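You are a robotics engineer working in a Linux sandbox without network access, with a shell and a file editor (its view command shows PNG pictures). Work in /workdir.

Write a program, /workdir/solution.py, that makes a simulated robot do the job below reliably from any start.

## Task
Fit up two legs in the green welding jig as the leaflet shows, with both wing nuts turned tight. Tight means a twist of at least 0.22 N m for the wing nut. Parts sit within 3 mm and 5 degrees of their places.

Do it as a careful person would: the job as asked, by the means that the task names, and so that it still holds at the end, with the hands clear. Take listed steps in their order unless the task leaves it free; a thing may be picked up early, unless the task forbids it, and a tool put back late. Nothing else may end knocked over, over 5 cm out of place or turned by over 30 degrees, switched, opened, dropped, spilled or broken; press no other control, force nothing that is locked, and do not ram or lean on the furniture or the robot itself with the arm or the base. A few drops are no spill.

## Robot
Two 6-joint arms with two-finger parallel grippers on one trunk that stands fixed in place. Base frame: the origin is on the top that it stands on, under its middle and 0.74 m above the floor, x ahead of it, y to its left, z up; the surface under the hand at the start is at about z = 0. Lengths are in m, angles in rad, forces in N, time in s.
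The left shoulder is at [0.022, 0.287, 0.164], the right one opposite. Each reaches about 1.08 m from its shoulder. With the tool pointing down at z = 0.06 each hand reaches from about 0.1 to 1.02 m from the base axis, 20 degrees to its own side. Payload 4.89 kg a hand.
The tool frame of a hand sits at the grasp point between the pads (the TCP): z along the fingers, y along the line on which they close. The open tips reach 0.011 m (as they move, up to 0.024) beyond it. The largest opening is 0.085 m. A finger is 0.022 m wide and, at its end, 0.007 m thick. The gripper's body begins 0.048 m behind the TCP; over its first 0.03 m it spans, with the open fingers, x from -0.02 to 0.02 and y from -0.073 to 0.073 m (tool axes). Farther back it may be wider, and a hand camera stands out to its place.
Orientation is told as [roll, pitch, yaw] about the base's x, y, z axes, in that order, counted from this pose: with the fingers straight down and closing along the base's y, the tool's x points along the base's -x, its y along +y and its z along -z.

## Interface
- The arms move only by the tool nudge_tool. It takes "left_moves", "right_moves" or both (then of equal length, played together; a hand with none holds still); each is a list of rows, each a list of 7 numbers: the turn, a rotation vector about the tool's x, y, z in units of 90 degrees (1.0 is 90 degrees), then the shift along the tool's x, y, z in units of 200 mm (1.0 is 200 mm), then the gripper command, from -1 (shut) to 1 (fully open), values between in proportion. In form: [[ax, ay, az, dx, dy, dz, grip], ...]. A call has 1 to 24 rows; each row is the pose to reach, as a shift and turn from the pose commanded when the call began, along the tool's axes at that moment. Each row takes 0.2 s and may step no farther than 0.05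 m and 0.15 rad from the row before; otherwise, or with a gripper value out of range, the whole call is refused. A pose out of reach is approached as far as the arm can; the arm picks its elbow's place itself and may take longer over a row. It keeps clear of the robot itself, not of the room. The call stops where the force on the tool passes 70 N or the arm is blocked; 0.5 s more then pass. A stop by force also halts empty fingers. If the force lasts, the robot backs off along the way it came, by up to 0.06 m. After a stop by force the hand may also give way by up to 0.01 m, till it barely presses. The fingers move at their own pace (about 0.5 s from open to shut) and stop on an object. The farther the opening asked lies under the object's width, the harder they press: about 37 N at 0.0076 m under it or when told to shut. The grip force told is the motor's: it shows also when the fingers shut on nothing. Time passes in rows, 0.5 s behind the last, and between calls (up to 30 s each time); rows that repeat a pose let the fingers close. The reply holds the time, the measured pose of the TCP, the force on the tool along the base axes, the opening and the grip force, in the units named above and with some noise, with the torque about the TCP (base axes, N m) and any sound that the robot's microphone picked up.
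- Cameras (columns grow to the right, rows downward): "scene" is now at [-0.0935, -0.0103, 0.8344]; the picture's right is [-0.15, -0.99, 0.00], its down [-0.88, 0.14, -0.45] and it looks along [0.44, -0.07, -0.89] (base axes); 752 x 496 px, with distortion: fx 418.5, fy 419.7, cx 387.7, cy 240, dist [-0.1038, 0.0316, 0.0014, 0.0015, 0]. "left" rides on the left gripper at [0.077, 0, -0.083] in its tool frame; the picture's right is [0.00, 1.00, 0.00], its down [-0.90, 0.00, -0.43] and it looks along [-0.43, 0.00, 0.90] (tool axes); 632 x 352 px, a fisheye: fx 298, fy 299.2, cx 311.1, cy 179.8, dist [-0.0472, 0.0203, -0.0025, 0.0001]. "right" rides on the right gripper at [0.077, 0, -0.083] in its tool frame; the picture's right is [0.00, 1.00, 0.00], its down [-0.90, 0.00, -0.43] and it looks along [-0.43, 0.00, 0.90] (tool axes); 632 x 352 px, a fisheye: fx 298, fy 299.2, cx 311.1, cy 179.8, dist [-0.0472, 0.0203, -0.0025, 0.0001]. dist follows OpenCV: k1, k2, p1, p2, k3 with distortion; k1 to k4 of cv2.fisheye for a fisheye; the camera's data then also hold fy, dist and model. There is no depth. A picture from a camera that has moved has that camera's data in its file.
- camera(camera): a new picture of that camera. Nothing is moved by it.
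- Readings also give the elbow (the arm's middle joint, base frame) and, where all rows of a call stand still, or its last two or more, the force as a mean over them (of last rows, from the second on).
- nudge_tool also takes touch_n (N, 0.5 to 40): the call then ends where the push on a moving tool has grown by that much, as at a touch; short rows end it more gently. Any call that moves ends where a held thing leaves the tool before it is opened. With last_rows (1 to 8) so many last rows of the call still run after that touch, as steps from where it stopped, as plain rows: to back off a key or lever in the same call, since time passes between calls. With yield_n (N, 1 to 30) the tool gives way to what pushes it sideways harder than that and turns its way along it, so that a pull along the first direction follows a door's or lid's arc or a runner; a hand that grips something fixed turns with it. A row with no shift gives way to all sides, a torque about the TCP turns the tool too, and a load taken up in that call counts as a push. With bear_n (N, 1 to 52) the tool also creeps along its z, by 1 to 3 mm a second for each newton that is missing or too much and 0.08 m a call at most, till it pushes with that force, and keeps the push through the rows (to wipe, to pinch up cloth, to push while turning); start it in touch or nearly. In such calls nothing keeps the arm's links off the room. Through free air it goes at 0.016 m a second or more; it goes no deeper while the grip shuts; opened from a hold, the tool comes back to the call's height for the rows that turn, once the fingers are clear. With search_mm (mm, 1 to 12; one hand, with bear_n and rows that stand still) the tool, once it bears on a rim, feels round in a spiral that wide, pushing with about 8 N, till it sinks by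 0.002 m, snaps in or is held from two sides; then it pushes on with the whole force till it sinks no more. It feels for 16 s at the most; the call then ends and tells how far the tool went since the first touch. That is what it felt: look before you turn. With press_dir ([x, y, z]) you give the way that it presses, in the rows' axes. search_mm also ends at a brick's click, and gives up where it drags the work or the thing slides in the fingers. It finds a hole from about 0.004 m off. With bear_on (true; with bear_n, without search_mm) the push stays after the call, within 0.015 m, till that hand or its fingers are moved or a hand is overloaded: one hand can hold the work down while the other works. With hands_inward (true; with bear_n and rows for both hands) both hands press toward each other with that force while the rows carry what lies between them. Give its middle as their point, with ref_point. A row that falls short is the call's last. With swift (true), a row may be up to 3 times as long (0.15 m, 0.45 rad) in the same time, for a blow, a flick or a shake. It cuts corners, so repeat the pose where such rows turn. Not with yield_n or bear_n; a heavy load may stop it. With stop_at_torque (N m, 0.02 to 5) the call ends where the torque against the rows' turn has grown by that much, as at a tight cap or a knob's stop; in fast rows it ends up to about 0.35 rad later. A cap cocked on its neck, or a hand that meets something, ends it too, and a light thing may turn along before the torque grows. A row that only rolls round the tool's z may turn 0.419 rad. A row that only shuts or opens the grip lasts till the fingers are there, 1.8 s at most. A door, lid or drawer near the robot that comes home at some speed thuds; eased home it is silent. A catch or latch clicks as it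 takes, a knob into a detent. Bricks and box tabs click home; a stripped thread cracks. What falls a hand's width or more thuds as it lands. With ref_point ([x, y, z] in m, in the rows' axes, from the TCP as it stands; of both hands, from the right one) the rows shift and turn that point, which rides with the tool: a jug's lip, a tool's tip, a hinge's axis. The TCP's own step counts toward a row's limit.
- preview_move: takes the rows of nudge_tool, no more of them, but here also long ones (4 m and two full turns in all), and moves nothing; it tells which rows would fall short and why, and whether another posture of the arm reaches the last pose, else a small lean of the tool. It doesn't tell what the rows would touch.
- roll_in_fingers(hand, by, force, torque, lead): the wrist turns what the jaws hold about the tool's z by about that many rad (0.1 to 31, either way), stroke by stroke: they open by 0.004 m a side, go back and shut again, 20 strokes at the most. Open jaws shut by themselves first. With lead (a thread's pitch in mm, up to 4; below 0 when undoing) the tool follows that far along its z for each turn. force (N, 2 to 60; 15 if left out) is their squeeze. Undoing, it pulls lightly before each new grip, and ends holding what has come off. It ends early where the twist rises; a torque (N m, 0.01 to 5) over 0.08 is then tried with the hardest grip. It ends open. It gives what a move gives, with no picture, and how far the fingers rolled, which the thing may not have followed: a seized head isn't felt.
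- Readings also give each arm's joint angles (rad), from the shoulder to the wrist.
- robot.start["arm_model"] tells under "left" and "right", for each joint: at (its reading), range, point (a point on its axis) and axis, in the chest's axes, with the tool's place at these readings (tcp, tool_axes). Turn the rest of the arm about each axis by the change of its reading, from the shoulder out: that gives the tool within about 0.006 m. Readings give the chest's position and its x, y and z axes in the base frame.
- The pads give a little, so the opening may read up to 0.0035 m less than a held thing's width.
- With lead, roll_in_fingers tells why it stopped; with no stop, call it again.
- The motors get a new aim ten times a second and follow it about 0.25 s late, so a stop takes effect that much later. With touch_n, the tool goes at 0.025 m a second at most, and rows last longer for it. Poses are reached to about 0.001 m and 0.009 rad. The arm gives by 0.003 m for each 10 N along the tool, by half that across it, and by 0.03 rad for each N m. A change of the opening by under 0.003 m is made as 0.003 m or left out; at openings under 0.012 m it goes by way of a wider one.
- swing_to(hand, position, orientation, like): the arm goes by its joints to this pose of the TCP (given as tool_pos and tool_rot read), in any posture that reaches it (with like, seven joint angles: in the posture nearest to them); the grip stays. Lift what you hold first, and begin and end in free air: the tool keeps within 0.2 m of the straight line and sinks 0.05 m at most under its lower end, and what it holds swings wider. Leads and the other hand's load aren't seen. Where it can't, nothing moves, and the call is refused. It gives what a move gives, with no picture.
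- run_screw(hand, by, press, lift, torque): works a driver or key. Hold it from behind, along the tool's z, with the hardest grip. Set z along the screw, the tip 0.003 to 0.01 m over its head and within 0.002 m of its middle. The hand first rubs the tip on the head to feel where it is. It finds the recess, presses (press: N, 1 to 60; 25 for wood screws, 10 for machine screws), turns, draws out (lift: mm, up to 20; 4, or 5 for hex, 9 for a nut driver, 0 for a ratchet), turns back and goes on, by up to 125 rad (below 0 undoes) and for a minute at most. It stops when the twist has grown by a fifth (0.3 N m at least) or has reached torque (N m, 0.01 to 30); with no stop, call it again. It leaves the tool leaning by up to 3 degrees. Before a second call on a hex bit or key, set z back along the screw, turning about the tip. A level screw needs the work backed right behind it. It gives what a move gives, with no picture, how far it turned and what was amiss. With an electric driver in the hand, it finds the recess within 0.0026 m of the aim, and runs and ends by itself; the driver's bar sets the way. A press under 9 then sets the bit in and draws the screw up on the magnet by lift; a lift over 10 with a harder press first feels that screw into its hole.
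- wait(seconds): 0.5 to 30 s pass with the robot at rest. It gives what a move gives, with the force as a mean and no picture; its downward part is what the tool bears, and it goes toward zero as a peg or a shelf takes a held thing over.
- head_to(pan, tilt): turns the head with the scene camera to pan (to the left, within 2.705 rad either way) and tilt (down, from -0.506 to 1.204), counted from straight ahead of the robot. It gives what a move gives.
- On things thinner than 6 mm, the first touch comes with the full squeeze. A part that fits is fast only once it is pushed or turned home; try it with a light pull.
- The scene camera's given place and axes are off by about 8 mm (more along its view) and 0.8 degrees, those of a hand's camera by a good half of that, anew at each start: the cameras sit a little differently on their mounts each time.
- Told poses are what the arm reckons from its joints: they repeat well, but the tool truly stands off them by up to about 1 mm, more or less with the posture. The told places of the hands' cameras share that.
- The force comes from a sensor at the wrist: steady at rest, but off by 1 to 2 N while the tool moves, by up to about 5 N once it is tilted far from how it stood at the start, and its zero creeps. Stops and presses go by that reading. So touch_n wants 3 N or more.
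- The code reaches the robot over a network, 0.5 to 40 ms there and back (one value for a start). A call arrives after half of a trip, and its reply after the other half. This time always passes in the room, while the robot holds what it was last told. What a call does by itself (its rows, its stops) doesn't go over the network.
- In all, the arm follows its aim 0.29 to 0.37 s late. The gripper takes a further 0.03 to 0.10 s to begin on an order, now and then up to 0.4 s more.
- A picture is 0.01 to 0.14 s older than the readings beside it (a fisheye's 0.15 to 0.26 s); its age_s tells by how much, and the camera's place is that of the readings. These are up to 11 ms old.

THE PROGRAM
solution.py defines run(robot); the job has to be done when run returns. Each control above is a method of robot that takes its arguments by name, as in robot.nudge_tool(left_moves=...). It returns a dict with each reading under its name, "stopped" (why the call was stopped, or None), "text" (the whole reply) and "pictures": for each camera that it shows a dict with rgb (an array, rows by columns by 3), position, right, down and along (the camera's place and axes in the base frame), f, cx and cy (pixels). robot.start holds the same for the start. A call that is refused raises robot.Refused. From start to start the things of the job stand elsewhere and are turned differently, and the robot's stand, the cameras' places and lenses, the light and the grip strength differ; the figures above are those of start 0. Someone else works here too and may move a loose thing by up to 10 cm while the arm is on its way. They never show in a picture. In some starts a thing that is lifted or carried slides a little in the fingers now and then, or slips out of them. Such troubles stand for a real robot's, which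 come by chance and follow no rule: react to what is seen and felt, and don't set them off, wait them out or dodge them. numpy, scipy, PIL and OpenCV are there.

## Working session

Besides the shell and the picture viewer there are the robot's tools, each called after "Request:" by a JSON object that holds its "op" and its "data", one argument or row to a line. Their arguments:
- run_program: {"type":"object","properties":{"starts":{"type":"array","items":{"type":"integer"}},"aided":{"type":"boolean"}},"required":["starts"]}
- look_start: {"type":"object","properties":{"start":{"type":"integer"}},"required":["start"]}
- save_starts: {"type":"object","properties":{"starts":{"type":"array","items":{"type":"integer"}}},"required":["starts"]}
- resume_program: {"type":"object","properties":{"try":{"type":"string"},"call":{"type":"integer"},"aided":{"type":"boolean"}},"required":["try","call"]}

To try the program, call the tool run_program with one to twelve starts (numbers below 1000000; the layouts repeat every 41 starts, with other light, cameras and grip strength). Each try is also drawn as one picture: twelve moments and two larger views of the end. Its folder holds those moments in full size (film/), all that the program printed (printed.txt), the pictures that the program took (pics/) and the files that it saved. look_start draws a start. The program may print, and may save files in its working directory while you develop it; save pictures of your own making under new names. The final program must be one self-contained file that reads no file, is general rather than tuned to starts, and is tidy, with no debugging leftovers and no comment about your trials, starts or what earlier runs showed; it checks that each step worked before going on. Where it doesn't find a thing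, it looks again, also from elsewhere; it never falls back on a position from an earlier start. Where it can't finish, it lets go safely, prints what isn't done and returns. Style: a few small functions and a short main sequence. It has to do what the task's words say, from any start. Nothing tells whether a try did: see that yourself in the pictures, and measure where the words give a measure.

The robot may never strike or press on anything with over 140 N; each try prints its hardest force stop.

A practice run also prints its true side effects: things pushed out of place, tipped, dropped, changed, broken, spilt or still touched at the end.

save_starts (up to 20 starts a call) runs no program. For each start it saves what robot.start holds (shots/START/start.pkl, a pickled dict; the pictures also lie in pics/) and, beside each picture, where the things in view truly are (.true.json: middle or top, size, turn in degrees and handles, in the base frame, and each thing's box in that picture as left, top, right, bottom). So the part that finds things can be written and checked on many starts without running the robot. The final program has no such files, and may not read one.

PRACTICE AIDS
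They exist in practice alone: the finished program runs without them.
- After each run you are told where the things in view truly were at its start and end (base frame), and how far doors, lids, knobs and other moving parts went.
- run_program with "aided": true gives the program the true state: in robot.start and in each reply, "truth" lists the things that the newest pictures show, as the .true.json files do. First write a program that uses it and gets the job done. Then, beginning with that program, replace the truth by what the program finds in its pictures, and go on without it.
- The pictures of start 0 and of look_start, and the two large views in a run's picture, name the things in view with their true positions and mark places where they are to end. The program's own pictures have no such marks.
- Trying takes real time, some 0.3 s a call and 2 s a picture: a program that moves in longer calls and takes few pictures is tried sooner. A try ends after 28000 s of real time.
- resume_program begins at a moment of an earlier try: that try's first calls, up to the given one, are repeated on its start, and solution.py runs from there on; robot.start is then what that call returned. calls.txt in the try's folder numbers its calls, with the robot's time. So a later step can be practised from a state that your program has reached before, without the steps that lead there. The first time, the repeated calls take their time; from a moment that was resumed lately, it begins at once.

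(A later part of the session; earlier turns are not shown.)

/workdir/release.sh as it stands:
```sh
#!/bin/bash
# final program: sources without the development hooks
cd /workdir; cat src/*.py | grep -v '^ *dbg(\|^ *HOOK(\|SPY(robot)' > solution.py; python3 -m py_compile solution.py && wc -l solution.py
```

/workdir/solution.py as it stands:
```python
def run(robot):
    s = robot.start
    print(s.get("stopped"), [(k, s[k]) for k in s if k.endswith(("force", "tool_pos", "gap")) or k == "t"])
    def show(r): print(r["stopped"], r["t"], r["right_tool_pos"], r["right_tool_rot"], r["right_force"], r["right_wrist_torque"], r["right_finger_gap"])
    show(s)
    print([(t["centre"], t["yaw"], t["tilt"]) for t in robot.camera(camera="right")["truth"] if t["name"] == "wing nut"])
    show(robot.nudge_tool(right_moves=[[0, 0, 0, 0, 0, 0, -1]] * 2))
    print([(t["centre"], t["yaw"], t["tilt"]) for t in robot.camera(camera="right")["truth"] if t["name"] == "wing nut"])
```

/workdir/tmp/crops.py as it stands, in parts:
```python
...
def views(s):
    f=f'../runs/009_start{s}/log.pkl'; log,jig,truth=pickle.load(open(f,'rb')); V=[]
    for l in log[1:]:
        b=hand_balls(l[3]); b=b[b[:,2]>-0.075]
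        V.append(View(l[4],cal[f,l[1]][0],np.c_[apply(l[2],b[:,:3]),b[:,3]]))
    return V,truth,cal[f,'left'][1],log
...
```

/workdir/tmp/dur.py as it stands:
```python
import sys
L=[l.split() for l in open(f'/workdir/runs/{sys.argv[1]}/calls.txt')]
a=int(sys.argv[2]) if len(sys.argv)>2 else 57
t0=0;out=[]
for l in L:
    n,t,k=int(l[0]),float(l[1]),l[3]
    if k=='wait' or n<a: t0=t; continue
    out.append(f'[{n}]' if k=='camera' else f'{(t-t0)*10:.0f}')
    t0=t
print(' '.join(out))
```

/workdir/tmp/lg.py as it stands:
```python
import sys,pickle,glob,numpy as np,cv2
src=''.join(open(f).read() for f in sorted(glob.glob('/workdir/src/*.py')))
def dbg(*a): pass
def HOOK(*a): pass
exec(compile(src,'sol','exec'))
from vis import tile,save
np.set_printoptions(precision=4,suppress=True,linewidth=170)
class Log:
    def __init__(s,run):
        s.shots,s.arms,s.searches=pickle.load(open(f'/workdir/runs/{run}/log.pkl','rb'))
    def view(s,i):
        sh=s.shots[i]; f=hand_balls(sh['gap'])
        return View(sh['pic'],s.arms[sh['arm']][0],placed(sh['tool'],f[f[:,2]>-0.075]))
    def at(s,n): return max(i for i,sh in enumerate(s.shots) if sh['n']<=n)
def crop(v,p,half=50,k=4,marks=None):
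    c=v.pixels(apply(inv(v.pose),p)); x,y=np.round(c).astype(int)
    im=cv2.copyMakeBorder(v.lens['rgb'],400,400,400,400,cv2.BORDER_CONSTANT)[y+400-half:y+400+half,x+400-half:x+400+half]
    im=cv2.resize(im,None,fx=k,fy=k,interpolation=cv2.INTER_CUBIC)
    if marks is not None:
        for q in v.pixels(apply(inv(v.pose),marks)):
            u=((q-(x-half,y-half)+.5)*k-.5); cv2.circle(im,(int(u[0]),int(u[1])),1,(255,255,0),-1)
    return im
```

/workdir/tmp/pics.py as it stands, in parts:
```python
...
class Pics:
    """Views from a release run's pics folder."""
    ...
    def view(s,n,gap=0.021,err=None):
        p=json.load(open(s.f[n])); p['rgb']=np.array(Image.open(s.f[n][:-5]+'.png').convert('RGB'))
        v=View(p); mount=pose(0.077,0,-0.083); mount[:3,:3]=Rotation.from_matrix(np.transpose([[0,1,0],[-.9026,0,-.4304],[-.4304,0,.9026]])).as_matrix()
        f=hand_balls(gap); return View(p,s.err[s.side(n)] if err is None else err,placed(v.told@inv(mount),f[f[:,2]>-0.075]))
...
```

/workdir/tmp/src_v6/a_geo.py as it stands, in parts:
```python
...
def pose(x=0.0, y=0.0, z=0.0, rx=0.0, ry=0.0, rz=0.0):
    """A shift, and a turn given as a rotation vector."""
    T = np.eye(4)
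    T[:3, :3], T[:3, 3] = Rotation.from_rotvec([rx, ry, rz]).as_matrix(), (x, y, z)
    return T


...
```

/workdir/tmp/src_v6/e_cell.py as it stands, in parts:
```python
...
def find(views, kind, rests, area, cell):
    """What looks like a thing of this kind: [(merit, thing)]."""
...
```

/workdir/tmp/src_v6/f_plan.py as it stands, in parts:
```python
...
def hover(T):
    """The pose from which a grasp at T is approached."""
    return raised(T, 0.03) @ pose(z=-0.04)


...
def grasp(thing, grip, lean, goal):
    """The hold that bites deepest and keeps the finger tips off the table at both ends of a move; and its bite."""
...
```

```bash
cd /workdir; ./release.sh; sed -n '543,547p' runs/060_start8205/calls.txt; cd tmp; cat > nz.py <<'E'
from pics import *
P=Pics('060_start8205'); views=[P.view(n,.052) for n in(593,596)]
for m,t in sorted(find(views,NUT,NUT.rests,(.11,.2,-.29,-.2),1.5*MM),key=lambda x:-x[0])[:2]: print(round(m,2),NUT.rests.index(t.rest),t.pose[:3].round(4).tolist(),t.top)
t=max(find(views,NUT,NUT.rests,(.11,.2,-.29,-.2),1.5*MM),key=lambda x:x[0])[1]
mount=pose(0.077,0,-0.083); mount[:3,:3]=Rotation.from_matrix(np.transpose([[0,1,0],[-.9026,0,-.4304],[-.4304,0,.9026]])).as_matrix()
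H=views[1].told@inv(mount); print('hover',H[:3,3],H[:3,2])
for lean in LEANS:
    for goal in (t.pose,pose(.3,0)):
        hold,bite=grasp(t,NUT.grips[1],lean,goal); T=t.pose@hold
        if T[:3,2]@H[:3,2]>.995 and T[:3,0]@H[:3,0]>.9: print(T[:3,3],T[:3,2],round(bite*1e3,1),'hover',hover(T)[:3,3],'end',(goal@hold)[2,2])
E
python3 nz.py
```

```text
1238 solution.py
543 1247.7 s camera
544 1248.9 s nudge_tool
545 1251.2 s nudge_tool
546 1252.0 s nudge_tool
547 1253.0 s nudge_tool
0.92 1 [[0.165, -0.7587, 0.6302, 0.146], [-0.1323, 0.6162, 0.7764, -0.2517], [-0.9774, -0.2115, 0.0013, 0.0084]] [ 0.1545 -0.2407  0.01  ]
0.51 1 [[-0.0138, 0.7064, -0.7077, 0.144], [0.0143, -0.7075, -0.7065, -0.2139], [-0.9998, -0.0199, -0.0003, 0.0084]] [ 0.1342 -0.2238  0.01  ]
hover [ 0.1724 -0.2224  0.0913] [-0.3118 -0.3941 -0.8645]
[ 0.1581 -0.2382  0.0258] [-0.3152 -0.3881 -0.866 ] 2.7 hover [ 0.1707 -0.2227  0.0904] end -0.8660254037844386
[ 0.1606 -0.235   0.0258] [-0.3152 -0.3881 -0.866 ] 0.7 hover [ 0.1732 -0.2195  0.0904] end -0.5011044453363497
[ 0.1593 -0.2367  0.0255] [-0.3616 -0.4452 -0.8192] 2.6 hover [ 0.1737 -0.2189  0.0883] end -0.8191520442889918
[ 0.1616 -0.2339  0.0255] [-0.3616 -0.4452 -0.8192] 0.5 hover [ 0.1761 -0.216   0.0883] end -0.5746210181860059
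```

```bash
cd /workdir; cmp solution.py tmp/release_v8.py && echo same
```

```text
same
```

Request:
{"op": "run_program", "data": {
  "starts": [12303,12307,12314,12321,12328,12335],
  "aided": false
}}

```text
start 12303: the program ran to its end; ended at 1354 s after 622 calls; force stops 0; side effects: none; picture: runs/062_start12303/film.png
truly, at the start (base frame, m): fixing plate middle [0.47, 0.176, 0.02], turned -81.0 degrees; short bar middle [0.193, 0.338, 0.008], turned -69.0 degrees; short bar middle [0.373, 0.269, 0.008], turned -52.0 degrees; long bar middle [0.32, -0.259, 0.065], turned -82.0 degrees; clamp bridge middle [0.192, -0.025, 0.01], turned -61.0 degrees; fixing plate middle [0.483, 0.087, 0.02], turned -81.0 degrees; short bar middle [0.374, 0.211, 0.008], turned -84.0 degrees; short bar middle [0.183, 0.165, 0.008], turned -60.0 degrees; long bar middle [0.329, -0.318, 0.065], turned -82.0 degrees; clamp bridge middle [0.161, -0.3, 0.01], turned 135.0 degrees; wing nut middle [0.498, -0.065, 0.009], turned 155.0 degrees; wing nut middle [0.466, -0.264, 0.009], turned 122.0 degrees; leaflet middle [0.642, -0.063, 0.133], turned -92.0 degrees; plate stand middle [0.477, 0.132, 0.012], turned -81.0 degrees; post block middle [0.324, -0.288, 0.014], turned -82.0 degrees
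truly, at the end (base frame, m): fixing plate middle [0.342, 0.027, 0.026], turned -91.0 degrees; short bar middle [0.38, -0.139, 0.032], turned -180.0 degrees; short bar middle [0.38, 0.039, 0.032], turned 180.0 degrees; long bar middle [0.38, -0.09, 0.084], turned 0.0 degrees; clamp bridge middle [0.344, 0.027, 0.038], turned -135.0 degrees; fixing plate middle [0.343, -0.127, 0.026], turned 90.0 degrees; short bar middle [0.331, -0.091, 0.032], turned 90.0 degrees; short bar middle [0.331, -0.011, 0.032], turned 90.0 degrees; long bar middle [0.38, -0.01, 0.084], turned -90.0 degrees; clamp bridge middle [0.342, -0.128, 0.038], turned -45.0 degrees; wing nut middle [0.343, -0.127, 0.06], turned 122.0 degrees; wing nut middle [0.343, 0.027, 0.06], turned 96.0 degrees; post block middle [0.324, -0.289, 0.014], turned -82.0 degrees
Trouble with a short bar: the fingers did not close on it.
Trouble with a short bar: it did not come to rest on the table.

start 12307: the program ran to its end; ended at 1821 s after 829 calls; force stops 0; side effects: none; picture: runs/062_start12307/film.png
truly, at the start (base frame, m): fixing plate middle [0.366, 0.266, 0.02], turned -57.0 degrees; short bar middle [0.192, 0.404, 0.008], turned -94.0 degrees; short bar middle [0.141, 0.326, 0.008], turned -81.0 degrees; long bar middle [0.366, -0.264, 0.065], turned -101.0 degrees; clamp bridge middle [0.226, -0.206, 0.01], turned 158.0 degrees; fixing plate middle [0.414, 0.19, 0.02], turned -57.0 degrees; short bar middle [0.11, 0.233, 0.008], turned -104.0 degrees; short bar middle [0.234, 0.239, 0.008], turned -95.0 degrees; long bar middle [0.355, -0.323, 0.065], turned -101.0 degrees; clamp bridge middle [0.165, 0.021, 0.01], turned -19.0 degrees; wing nut middle [0.078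, -0.165, 0.009], turned -11.0 degrees; wing nut middle [0.169, -0.386, 0.009], turned 178.0 degrees; leaflet middle [0.592, -0.045, 0.133], turned -90.0 degrees; post block middle [0.36, -0.294, 0.014], turned -101.0 degrees; plate stand middle [0.39, 0.228, 0.012], turned -57.0 degrees
truly, at the end (base frame, m): fixing plate middle [0.293, 0.077, 0.026], turned 0.0 degrees; short bar middle [0.33, 0.089, 0.032], turned 180.0 degrees; short bar middle [0.33, -0.089, 0.032], turned 180.0 degrees; long bar middle [0.33, -0.04, 0.084], turned 90.0 degrees; clamp bridge middle [0.293, 0.077, 0.038], turned 45.0 degrees; fixing plate middle [0.293, -0.078, 0.026], turned -1.0 degrees; short bar middle [0.28, -0.04, 0.032], turned -89.0 degrees; short bar middle [0.281, 0.04, 0.032], turned -90.0 degrees; long bar middle [0.33, 0.04, 0.084], turned -90.0 degrees; clamp bridge middle [0.293, -0.077, 0.038], turned -45.0 degrees; wing nut middle [0.293, 0.077, 0.06], turned -176.0 degrees; wing nut middle [0.293, -0.077, 0.06], turned 157.0 degrees; post block middle [0.361, -0.294, 0.014], turned -100.0 degrees; plate stand middle [0.39, 0.228, 0.012], turned -57.0 degrees
Trouble with a clamp bridge: none was found.
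Trouble with a clamp bridge: none was found.
Trouble with a clamp bridge: none was found.
Trouble with a wing nut: the fingers did not close on it.

start 12314: the program ran to its end; ended at 1224 s after 570 calls; force stops 0; side effects: none; picture: runs/062_start12314/film.png
truly, at the start (base frame, m): fixing plate middle [0.339, 0.245, 0.02], turned -89.0 degrees; short bar middle [0.179, 0.268, 0.008], turned -67.0 degrees; short bar middle [0.132, 0.191, 0.008], turned -90.0 degrees; long bar middle [0.34, -0.324, 0.065], turned -84.0 degrees; clamp bridge middle [0.345, -0.545, 0.01], turned -52.0 degrees; fixing plate middle [0.341, 0.155, 0.02], turned -89.0 degrees; short bar middle [0.111, 0.139, 0.008], turned -112.0 degrees; short bar middle [0.244, 0.121, 0.008], turned -91.0 degrees; long bar middle [0.347, -0.383, 0.065], turned -84.0 degrees; clamp bridge middle [0.443, -0.146, 0.01], turned 102.0 degrees; wing nut middle [0.187, -0.507, 0.009], turned -73.0 degrees; wing nut middle [0.568, -0.356, 0.009], turned 166.0 degrees; leaflet middle [0.588, -0.05, 0.133], turned -87.0 degrees; plate stand middle [0.34, 0.2, 0.012], turned -89.0 degrees; post block middle [0.343, -0.353, 0.014], turned -84.0 degrees
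truly, at the end (base frame, m): fixing plate middle [0.293, -0.023, 0.026], turned 0.0 degrees; short bar middle [0.329, -0.19, 0.032], turned -180.0 degrees; short bar middle [0.28, -0.14, 0.032], turned 90.0 degrees; long bar middle [0.33, -0.14, 0.084], turned 0.0 degrees; clamp bridge middle [0.292, -0.024, 0.038], turned 45.0 degrees; fixing plate middle [0.293, -0.177, 0.026], turned 90.0 degrees; short bar middle [0.33, -0.011, 0.032], turned 0.0 degrees; short bar middle [0.28, -0.06, 0.032], turned -90.0 degrees; long bar middle [0.33, -0.06, 0.084], turned -90.0 degrees; clamp bridge middle [0.292, -0.177, 0.038], turned 135.0 degrees; wing nut middle [0.293, -0.177, 0.06], turned -112.0 degrees; wing nut middle [0.293, -0.023, 0.06], turned -141.0 degrees; post block middle [0.343, -0.354, 0.014], turned -84.0 degrees

start 12321: the program ran to its end; ended at 1330 s after 622 calls; force stops 0; side effects: none; picture: runs/062_start12321/film.png
truly, at the start (base frame, m): fixing plate middle [0.371, 0.265, 0.02], turned -86.0 degrees; short bar middle [0.143, 0.316, 0.008], turned -108.0 degrees; short bar middle [0.271, 0.254, 0.008], turned -108.0 degrees; long bar middle [0.439, -0.317, 0.065], turned -57.0 degrees; clamp bridge middle [0.179, -0.527, 0.01], turned 14.0 degrees; fixing plate middle [0.377, 0.175, 0.02], turned -86.0 degrees; short bar middle [0.141, 0.132, 0.008], turned -129.0 degrees; short bar middle [0.26, 0.142, 0.008], turned -70.0 degrees; long bar middle [0.472, -0.367, 0.065], turned -57.0 degrees; clamp bridge middle [0.153, -0.031, 0.01], turned 60.0 degrees; wing nut middle [0.145, -0.145, 0.009], turned -170.0 degrees; wing nut middle [0.159, -0.267, 0.009], turned -104.0 degrees; leaflet middle [0.582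, 0.041, 0.133], turned -78.0 degrees; post block middle [0.456, -0.342, 0.014], turned -57.0 degrees; plate stand middle [0.374, 0.22, 0.012], turned -86.0 degrees
truly, at the end (base frame, m): fixing plate middle [0.343, 0.026, 0.026], turned -90.0 degrees; short bar middle [0.38, -0.139, 0.032], turned -180.0 degrees; short bar middle [0.331, -0.09, 0.032], turned -90.0 degrees; long bar middle [0.38, -0.01, 0.084], turned -90.0 degrees; clamp bridge middle [0.342, 0.027, 0.038], turned 45.0 degrees; fixing plate middle [0.343, -0.127, 0.026], turned 90.0 degrees; short bar middle [0.331, -0.01, 0.032], turned 90.0 degrees; short bar middle [0.38, 0.039, 0.032], turned 180.0 degrees; long bar middle [0.379, -0.09, 0.084], turned 0.0 degrees; clamp bridge middle [0.342, -0.126, 0.038], turned -45.0 degrees; wing nut middle [0.343, 0.027, 0.06], turned -112.0 degrees; wing nut middle [0.343, -0.127, 0.06], turned 3.0 degrees; post block middle [0.455, -0.341, 0.014], turned -57.0 degrees; plate stand middle [0.374, 0.22, 0.012], turned -86.0 degrees
Trouble with a short bar: it slipped from the fingers.
Trouble with a wing nut: stopped in row 16 (right hand): the held thing left the tool; the commanded pose is now the measured one.

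start 12328: the program ran to its end; ended at 1342 s after 606 calls; force stops 0; side effects: none; picture: runs/062_start12328/film.png
truly, at the start (base frame, m): fixing plate middle [0.353, 0.305, 0.02], turned -88.0 degrees; short bar middle [0.17, 0.32, 0.008], turned -53.0 degrees; short bar middle [0.146, 0.232, 0.008], turned -110.0 degrees; long bar middle [0.434, -0.305, 0.065], turned -73.0 degrees; clamp bridge middle [0.244, -0.497, 0.01], turned -101.0 degrees; fixing plate middle [0.357, 0.215, 0.02], turned -88.0 degrees; short bar middle [0.24, 0.222, 0.008], turned -78.0 degrees; short bar middle [0.161, 0.136, 0.008], turned -98.0 degrees; long bar middle [0.452, -0.362, 0.065], turned -73.0 degrees; clamp bridge middle [0.351, -0.352, 0.01], turned 84.0 degrees; wing nut middle [0.075, -0.164, 0.009], turned 148.0 degrees; wing nut middle [0.414, -0.494, 0.009], turned 159.0 degrees; leaflet middle [0.544, 0.012, 0.133], turned -93.0 degrees; post block middle [0.443, -0.334, 0.014], turned -73.0 degrees; plate stand middle [0.355, 0.26, 0.012], turned -88.0 degrees
truly, at the end (base frame, m): fixing plate middle [0.343, 0.027, 0.026], turned -90.0 degrees; short bar middle [0.38, -0.139, 0.032], turned 0.0 degrees; short bar middle [0.33, -0.09, 0.032], turned -90.0 degrees; long bar middle [0.38, -0.01, 0.084], turned -90.0 degrees; clamp bridge middle [0.343, -0.128, 0.038], turned 135.0 degrees; fixing plate middle [0.343, -0.127, 0.026], turned -90.0 degrees; short bar middle [0.38, 0.04, 0.032], turned 0.0 degrees; short bar middle [0.33, -0.01, 0.032], turned 90.0 degrees; long bar middle [0.38, -0.09, 0.084], turned 0.0 degrees; clamp bridge middle [0.342, 0.027, 0.038], turned 45.0 degrees; wing nut middle [0.343, -0.127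, 0.06], turned 88.0 degrees; wing nut middle [0.343, 0.027, 0.06], turned 98.0 degrees; post block middle [0.443, -0.334, 0.014], turned -73.0 degrees; plate stand middle [0.355, 0.26, 0.012], turned -88.0 degrees

start 12335: the program ran to its end; ended at 1214 s after 568 calls; force stops 0; side effects: none; picture: runs/062_start12335/film.png
truly, at the start (base frame, m): fixing plate middle [0.456, 0.258, 0.02], turned -78.0 degrees; short bar middle [0.288, 0.348, 0.008], turned -114.0 degrees; short bar middle [0.205, 0.264, 0.008], turned -107.0 degrees; long bar middle [0.352, -0.329, 0.065], turned -95.0 degrees; clamp bridge middle [0.478, -0.018, 0.01], turned -76.0 degrees; fixing plate middle [0.475, 0.17, 0.02], turned -78.0 degrees; short bar middle [0.17, 0.097, 0.008], turned -118.0 degrees; short bar middle [0.235, 0.178, 0.008], turned -118.0 degrees; long bar middle [0.346, -0.389, 0.065], turned -95.0 degrees; clamp bridge middle [0.098, -0.117, 0.01], turned -105.0 degrees; wing nut middle [0.48, -0.135, 0.009], turned 60.0 degrees; wing nut middle [0.342, -0.227, 0.009], turned -64.0 degrees; leaflet middle [0.643, -0.017, 0.133], turned -92.0 degrees; plate stand middle [0.466, 0.214, 0.012], turned -78.0 degrees; post block middle [0.349, -0.359, 0.014], turned -95.0 degrees
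truly, at the end (base frame, m): fixing plate middle [0.344, 0.027, 0.026], turned 0.0 degrees; short bar middle [0.33, -0.09, 0.032], turned -90.0 degrees; short bar middle [0.38, -0.139, 0.032], turned 180.0 degrees; long bar middle [0.38, -0.091, 0.084], turned 90.0 degrees; clamp bridge middle [0.343, -0.127, 0.038], turned -45.0 degrees; fixing plate middle [0.343, -0.128, 0.026], turned -90.0 degrees; short bar middle [0.38, 0.039, 0.032], turned 0.0 degrees; short bar middle [0.331, -0.01, 0.032], turned 90.0 degrees; long bar middle [0.38, -0.01, 0.084], turned 90.0 degrees; clamp bridge middle [0.342, 0.027, 0.038], turned -135.0 degrees; wing nut middle [0.343, 0.027, 0.06], turned -117.0 degrees; wing nut middle [0.343, -0.127, 0.06], turned 123.0 degrees; post block middle [0.349, -0.359, 0.014], turned -95.0 degrees; plate stand middle [0.466, 0.214, 0.012], turned -78.0 degrees
Trouble with a wing nut: stopped in row 23 (right hand): the held thing left the tool; the commanded pose is now the measured one.
```

```bash
cd /workdir; cmp solution.py tmp/release_v8.py && echo same; python3 tmp/dur.py 062_start12307 255 | cut -c1-1500; ls runs/062_start12307/pics | grep png | sed 's/.png//g; s/_left/L/g; s/_right/R/g' | tr '\n' ' ' | cut -c1-760
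```

```text
same
[255] 18 [258] 11 23 12 19 47 18 14 35 22 21 20 15 [272] 15 [275] 123 51 [279] 17 [282] 11 22 13 18 55 22 10 15 23 12 23 56 19 [297] 15 [300] 11 22 13 18 55 13 35 23 168 16 13 36 22 168 17 12 36 23 16 19 14 [323] 14 [326] 54 28 [330] 47 [333] 43 [336] 39 [339] 34 [342] 26 [345] 55 29 28 [350] 47 [353] 43 [356] 39 [359] 35 [362] 27 [365] 160 29 24 [370] 47 [373] 43 [376] 39 [379] 34 [382] 25 [385] 55 27 28 [390] 47 [393] 41 [396] 37 [399] 35 [402] 27 [405] 162 29 26 [410] 51 [413] 47 [416] 39 [419] 35 [422] 24 [425] 54 31 23 [430] 46 [433] 35 [436] 39 [439] 41 [442] 31 [445] 173 33 28 [450] 53 [453] 54 [456] 37 [459] 35 [462] 29 [465] 55 28 25 [470] 49 [473] 47 [476] 41 [479] 34 [482] 20 [485] 160 53 [489] 15 [492] 11 22 13 18 21 12 35 22 17 20 15 [505] 15 [508] 336 [511] 21 [514] 11 23 12 19 55 39 10 16 24 13 22 81 18 [529] 29 [532] 11 23 19 18 55 16 11 14 22 12 21 60 16 [547] 19 [550] 11 23 12 19 46 29 8 24 49 56 12 44 17 14 55 12 45 16 17 54 14 45 16 15 54 13 44 17 14 55 12 45 16 15 54 13 44 16 15 54 15 45 17 14 55 12 44 17 19 54 15 44 16 15 54 13 44 17 14 55 12 44 17 14 55 12 45 16 15 12 13 12 13 10 21 15 [628] 14 [631] 117 [634] 33 [637] 11 23 12 13 18 31 [645] 32 [648] 27 [651] 19 [654] 49 [657] 212 [660] 51 52 14 [665] 11 23 12 19 55 54 16 11 16 24 12 21 71 [680] 37 [683] 11 23 19 18 55 14 10 17 21 13 20 56 19 [698] 18 [701] 12 22 12 19 51 24 9 27 55 55 12 44 18 14 55 12 45 16 17 54 14 45 16 15 54 15 44 17 12 55 12 44 17 14 55 12 45 16 15 55 13 44 16 15 54 15 44 17 14 5
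000L 000R 000_scene 005L 009L 013L 017L 020L 024L 027L 031L 035L 040R 044R 048R 052R 055R 059R 062R 066R 070R 077L 080L 098L 102L 108L 111L 129L 132L 137L 140L 156L 159L 173L 177L 180L 186L 203L 206L 221L 224L 229L 232L 246L 249L 270L 273L 277L 280L 294L 297L 312L 315L 319R 322R 338R 341R 367R 370R 374L 377L 380L 383L 387L 390L 395R 398R 401R 404R 407R 411R 416L 419L 422L 425L 429L 432L 437R 440R 443R 446R 449R 452R 458L 461L 464L 467L 470L 473L 478R 482R 485R 488R 491R 494R 499L 503L 506L 509L 512L 515L 520R 523R 526R 529R 533R 536R 540R 543R 556R 559R 563R 566R 581R 584R 600R 603R 684R 687R 690R 693R 701R 704R 707R 710R 714R 717R 722R 737R 741R 756R 759R 838R 841R 844R 847R 861R 864R 867R 870R 884R 887R 
```

```bash
cd /workdir && cmp solution.py tmp/release_v8.py && echo same && wc -l solution.py && python3 tmp/lint.py 2>&1 | tail -5; grep -n "open(\|truth\|np.load\|pickle\|imwrite\|imread" solution.py | head; ls runs | tail -14
```

```text
same
1238 solution.py
big plan_push 24
no docstring: ['run', '__init__', '__init__', 'read', '__init__']
059_start4108
060_start8202
060_start8205
060_start8213
060_start8220
060_start8227
060_start8234
061_start8205
062_start12303
062_start12307
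062_start12314
062_start12321
062_start12328
062_start12335
```

```bash
cd /workdir && for d in runs/060_* runs/062_*; do echo "=== $d"; cat $d/printed.txt | head -30; done
```

```text
=== runs/060_start8202
Trouble with a short bar: it slipped from the fingers.
Trouble with a short bar: it slipped from the fingers.
=== runs/060_start8205
Trouble with a fixing plate: stopped in row 10 (left hand): the held thing left the tool; the commanded pose is now the measured one.
Trouble with a short bar: stopped in row 12 (left hand): the held thing left the tool; the commanded pose is now the measured one.
Trouble with a wing nut: the fingers met something on the way down.
Trouble with a wing nut: the fingers did not close on it.
=== runs/060_start8213
Trouble with a short bar: the fingers met something on the way down.
Trouble with a short bar: it is not where it was.
Trouble with a short bar: it slipped from the fingers.
Trouble with a wing nut: stopped in row 21 (right hand): the held thing left the tool; the commanded pose is now the measured one.
Trouble with a wing nut: no way to take it was found.
Trouble with a wing nut: stopped in row 15 (right hand): the held thing left the tool; the commanded pose is now the measured one.
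=== runs/060_start8220
Trouble with a wing nut: it cannot be looked at.
=== runs/060_start8227
Trouble with a wing nut: stopped in row 8 (right hand): the held thing left the tool; the commanded pose is now the measured one.
=== runs/060_start8234
=== runs/062_start12303
Trouble with a short bar: the fingers did not close on it.
Trouble with a short bar: it did not come to rest on the table.
=== runs/062_start12307
Trouble with a clamp bridge: none was found.
Trouble with a clamp bridge: none was found.
Trouble with a clamp bridge: none was found.
Trouble with a wing nut: the fingers did not close on it.
=== runs/062_start12314
=== runs/062_start12321
Trouble with a short bar: it slipped from the fingers.
Trouble with a wing nut: stopped in row 16 (right hand): the held thing left the tool; the commanded pose is now the measured one.
=== runs/062_start12328
=== runs/062_start12335
Trouble with a wing nut: stopped in row 23 (right hand): the held thing left the tool; the commanded pose is now the measured one.
```

```bash
cd /workdir && cat tmp/pics.py; cat tmp/sheet.py; ls runs/062_start12307/pics | tr '\n' ' ' | head -c 6000
```

```text
from lg import *
import json
from PIL import Image
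class Pics:
    """Views from a release run's pics folder."""
    def __init__(s,run):
        s.d=f'/workdir/runs/{run}/pics/'; s.f={int(f.split('/')[-1][:-5].split('_')[0]):f for f in sorted(glob.glob(s.d+'*.json')) if not f.split('/')[-1].startswith('000') and 'true' not in f}
        s.err={}; s.jig={}; ns=sorted(s.f)
        for side in('left','right'):
            mine=[n for n in ns if side in s.f[n]]; k=1
            while k<9 and mine[k]-mine[k-1]<8: k+=1
            views=[s.view(n,0,np.eye(4)) for n in mine[:k]]
            edges,turns=JIG.rests[0].edges,np.arange(-0.7,0.71,0.05)
            jig=max([m for v in views[:-3] for m in Overhead([v],MIDDLE,4*MM).detect(edges[::2],turns)],key=lambda m:m[0])[1]
            n,sup=fit_edges(views,edges,lambda n,v:inv(v.told@pose(*n[:6]))@jig@pose(n[6],n[7],rz=n[8]),np.array([0.006]*3+[0.015]*3+[0.01,0.01,0.03]),(16,8,4,2,2))
            s.err[side],s.jig[side]=pose(*n[:6]),jig@pose(n[6],n[7],rz=n[8])
    def side(s,n): return 'left' if 'left' in s.f[n].split('/')[-1] else 'right'
    def view(s,n,gap=0.021,err=None):
        p=json.load(open(s.f[n])); p['rgb']=np.array(Image.open(s.f[n][:-5]+'.png').convert('RGB'))
        v=View(p); mount=pose(0.077,0,-0.083); mount[:3,:3]=Rotation.from_matrix(np.transpose([[0,1,0],[-.9026,0,-.4304],[-.4304,0,.9026]])).as_matrix()
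        f=hand_balls(gap); return View(p,s.err[s.side(n)] if err is None else err,placed(v.told@inv(mount),f[f[:,2]>-0.075]))
def check(views,kind,place):
    thing=Thing(kind,kind.rests[0].perched(),place)
    (x,y,_),rest,was=thing.top,thing.rest,thing.pose
    found=Overhead(views,(x-0.015,x+0.015,y-0.015,y+0.015),MM).detect(moved(pose(-x,-y)@was,rest.edges),np.arange(-0.8,0.81,0.05))
    score,T=found[0] if found else (0,pose(x,y))
    thing.pose,support=refine(views,rest.edges,T@pose(-x,-y)@was,rest.play,(4,2)); raw=thing.pose
    if kind is LONG_BAR:
        lean=Rotation.align_vectors([thing.top-place[:3,3]],[place[:3,2]])[0].as_rotvec()
        thing.pose=pose(*thing.top,*lean)@pose(*-replace(thing,pose=place).top)@place
    v=vector(inv(place)@thing.pose)
    return thing,raw,f'score {score:.2f} {support:.2f} off {(v[:3]*1e3).round(1)} {np.degrees(v[3:]).round(1)} top {((thing.top-apply(place,(0,0,.12)))*1e3).round(1)} home {is_home(thing,place)}'
if __name__=='__main__':
    P=Pics('044_start2050'); ims=[]
    for ns,s in(((704,707),1),((728,731),-1),((780,783),-1),((821,824),-1)):
        views=[P.view(n) for n in ns]; place=P.jig['right']@spot(42.5,40*s,24)
        t,raw,msg=check(views,LONG_BAR,place); print(ns,msg)
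        ims+=[crop(v,t.top,30,5,apply(raw,t.rest.edges[:,:3])) for v in views]
    cv2.imwrite('v.png',np.vstack([np.hstack(ims[0::2]),np.hstack(ims[1::2])])[...,::-1])
import sys,glob
from PIL import Image,ImageDraw
d=sys.argv[1]; ns=sys.argv[2:]
W=Image.new('RGB',(474*3,264*((len(ns)+2)//3)))
for k,n in enumerate(ns):
    f=glob.glob(f'/workdir/runs/{d}/pics/{n}_*.png')[0]; i=Image.open(f).convert('RGB').resize((474,264),Image.LANCZOS)
    ImageDraw.Draw(i).text((4,4),n,fill=(255,255,0)); W.paste(i,(474*(k%3),264*(k//3)))
W.save('/workdir/tmp/v.png')
000_left.json 000_left.png 000_right.json 000_right.png 000_scene.json 000_scene.png 005_left.json 005_left.png 009_left.json 009_left.png 013_left.json 013_left.png 017_left.json 017_left.png 020_left.json 020_left.png 024_left.json 024_left.png 027_left.json 027_left.png 031_left.json 031_left.png 035_left.json 035_left.png 040_right.json 040_right.png 044_right.json 044_right.png 048_right.json 048_right.png 052_right.json 052_right.png 055_right.json 055_right.png 059_right.json 059_right.png 062_right.json 062_right.png 066_right.json 066_right.png 070_right.json 070_right.png 077_left.json 077_left.png 080_left.json 080_left.png 098_left.json 098_left.png 102_left.json 102_left.png 108_left.json 108_left.png 111_left.json 111_left.png 129_left.json 129_left.png 132_left.json 132_left.png 137_left.json 137_left.png 140_left.json 140_left.png 156_left.json 156_left.png 159_left.json 159_left.png 173_left.json 173_left.png 177_left.json 177_left.png 180_left.json 180_left.png 186_left.json 186_left.png 203_left.json 203_left.png 206_left.json 206_left.png 221_left.json 221_left.png 224_left.json 224_left.png 229_left.json 229_left.png 232_left.json 232_left.png 246_left.json 246_left.png 249_left.json 249_left.png 270_left.json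 270_left.png 273_left.json 273_left.png 277_left.json 277_left.png 280_left.json 280_left.png 294_left.json 294_left.png 297_left.json 297_left.png 312_left.json 312_left.png 315_left.json 315_left.png 319_right.json 319_right.png 322_right.json 322_right.png 338_right.json 338_right.png 341_right.json 341_right.png 367_right.json 367_right.png 370_right.json 370_right.png 374_left.json 374_left.png 377_left.json 377_left.png 380_left.json 380_left.png 383_left.json 383_left.png 387_left.json 387_left.png 390_left.json 390_left.png 395_right.json 395_right.png 398_right.json 398_right.png 401_right.json 401_right.png 404_right.json 404_right.png 407_right.json 407_right.png 411_right.json 411_right.png 416_left.json 416_left.png 419_left.json 419_left.png 422_left.json 422_left.png 425_left.json 425_left.png 429_left.json 429_left.png 432_left.json 432_left.png 437_right.json 437_right.png 440_right.json 440_right.png 443_right.json 443_right.png 446_right.json 446_right.png 449_right.json 449_right.png 452_right.json 452_right.png 458_left.json 458_left.png 461_left.json 461_left.png 464_left.json 464_left.png 467_left.json 467_left.png 470_left.json 470_left.png 473_left.json 473_left.png 478_right.json 478_right.png 482_right.json 482_right.png 485_right.json 485_right.png 488_right.json 488_right.png 491_right.json 491_right.png 494_right.json 494_right.png 499_left.json 499_left.png 503_left.json 503_left.png 506_left.json 506_left.png 509_left.json 509_left.png 512_left.json 512_left.png 515_left.json 515_left.png 520_right.json 520_right.png 523_right.json 523_right.png 526_right.json 526_right.png 529_right.json 529_right.png 533_right.json 533_right.png 536_right.json 536_right.png 540_right.json 540_right.png 543_right.json 543_right.png 556_right.json 556_right.png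 559_right.json 559_right.png 563_right.json 563_right.png 566_right.json 566_right.png 581_right.json 581_right.png 584_right.json 584_right.png 600_right.json 600_right.png 603_right.json 603_right.png 684_right.json 684_right.png 687_right.json 687_right.png 690_right.json 690_right.png 693_right.json 693_right.png 701_right.json 701_right.png 704_right.json 704_right.png 707_right.json 707_right.png 710_right.json 710_right.png 714_right.json 714_right.png 717_right.json 717_right.png 722_right.json 722_right.png 737_right.json 737_right.png 741_right.json 741_right.png 756_right.json 756_right.png 759_right.json 759_right.png 838_right.json 838_right.png 841_right.json 841_right.png 844_right.json 844_right.png 847_right.json 847_right.png 861_right.json 861_right.png 864_right.json 864_right.png 867_right.json 867_right.png 870_right.json 870_right.png 884_right.json 884_right.png 887_right.json 887_right.png 
```

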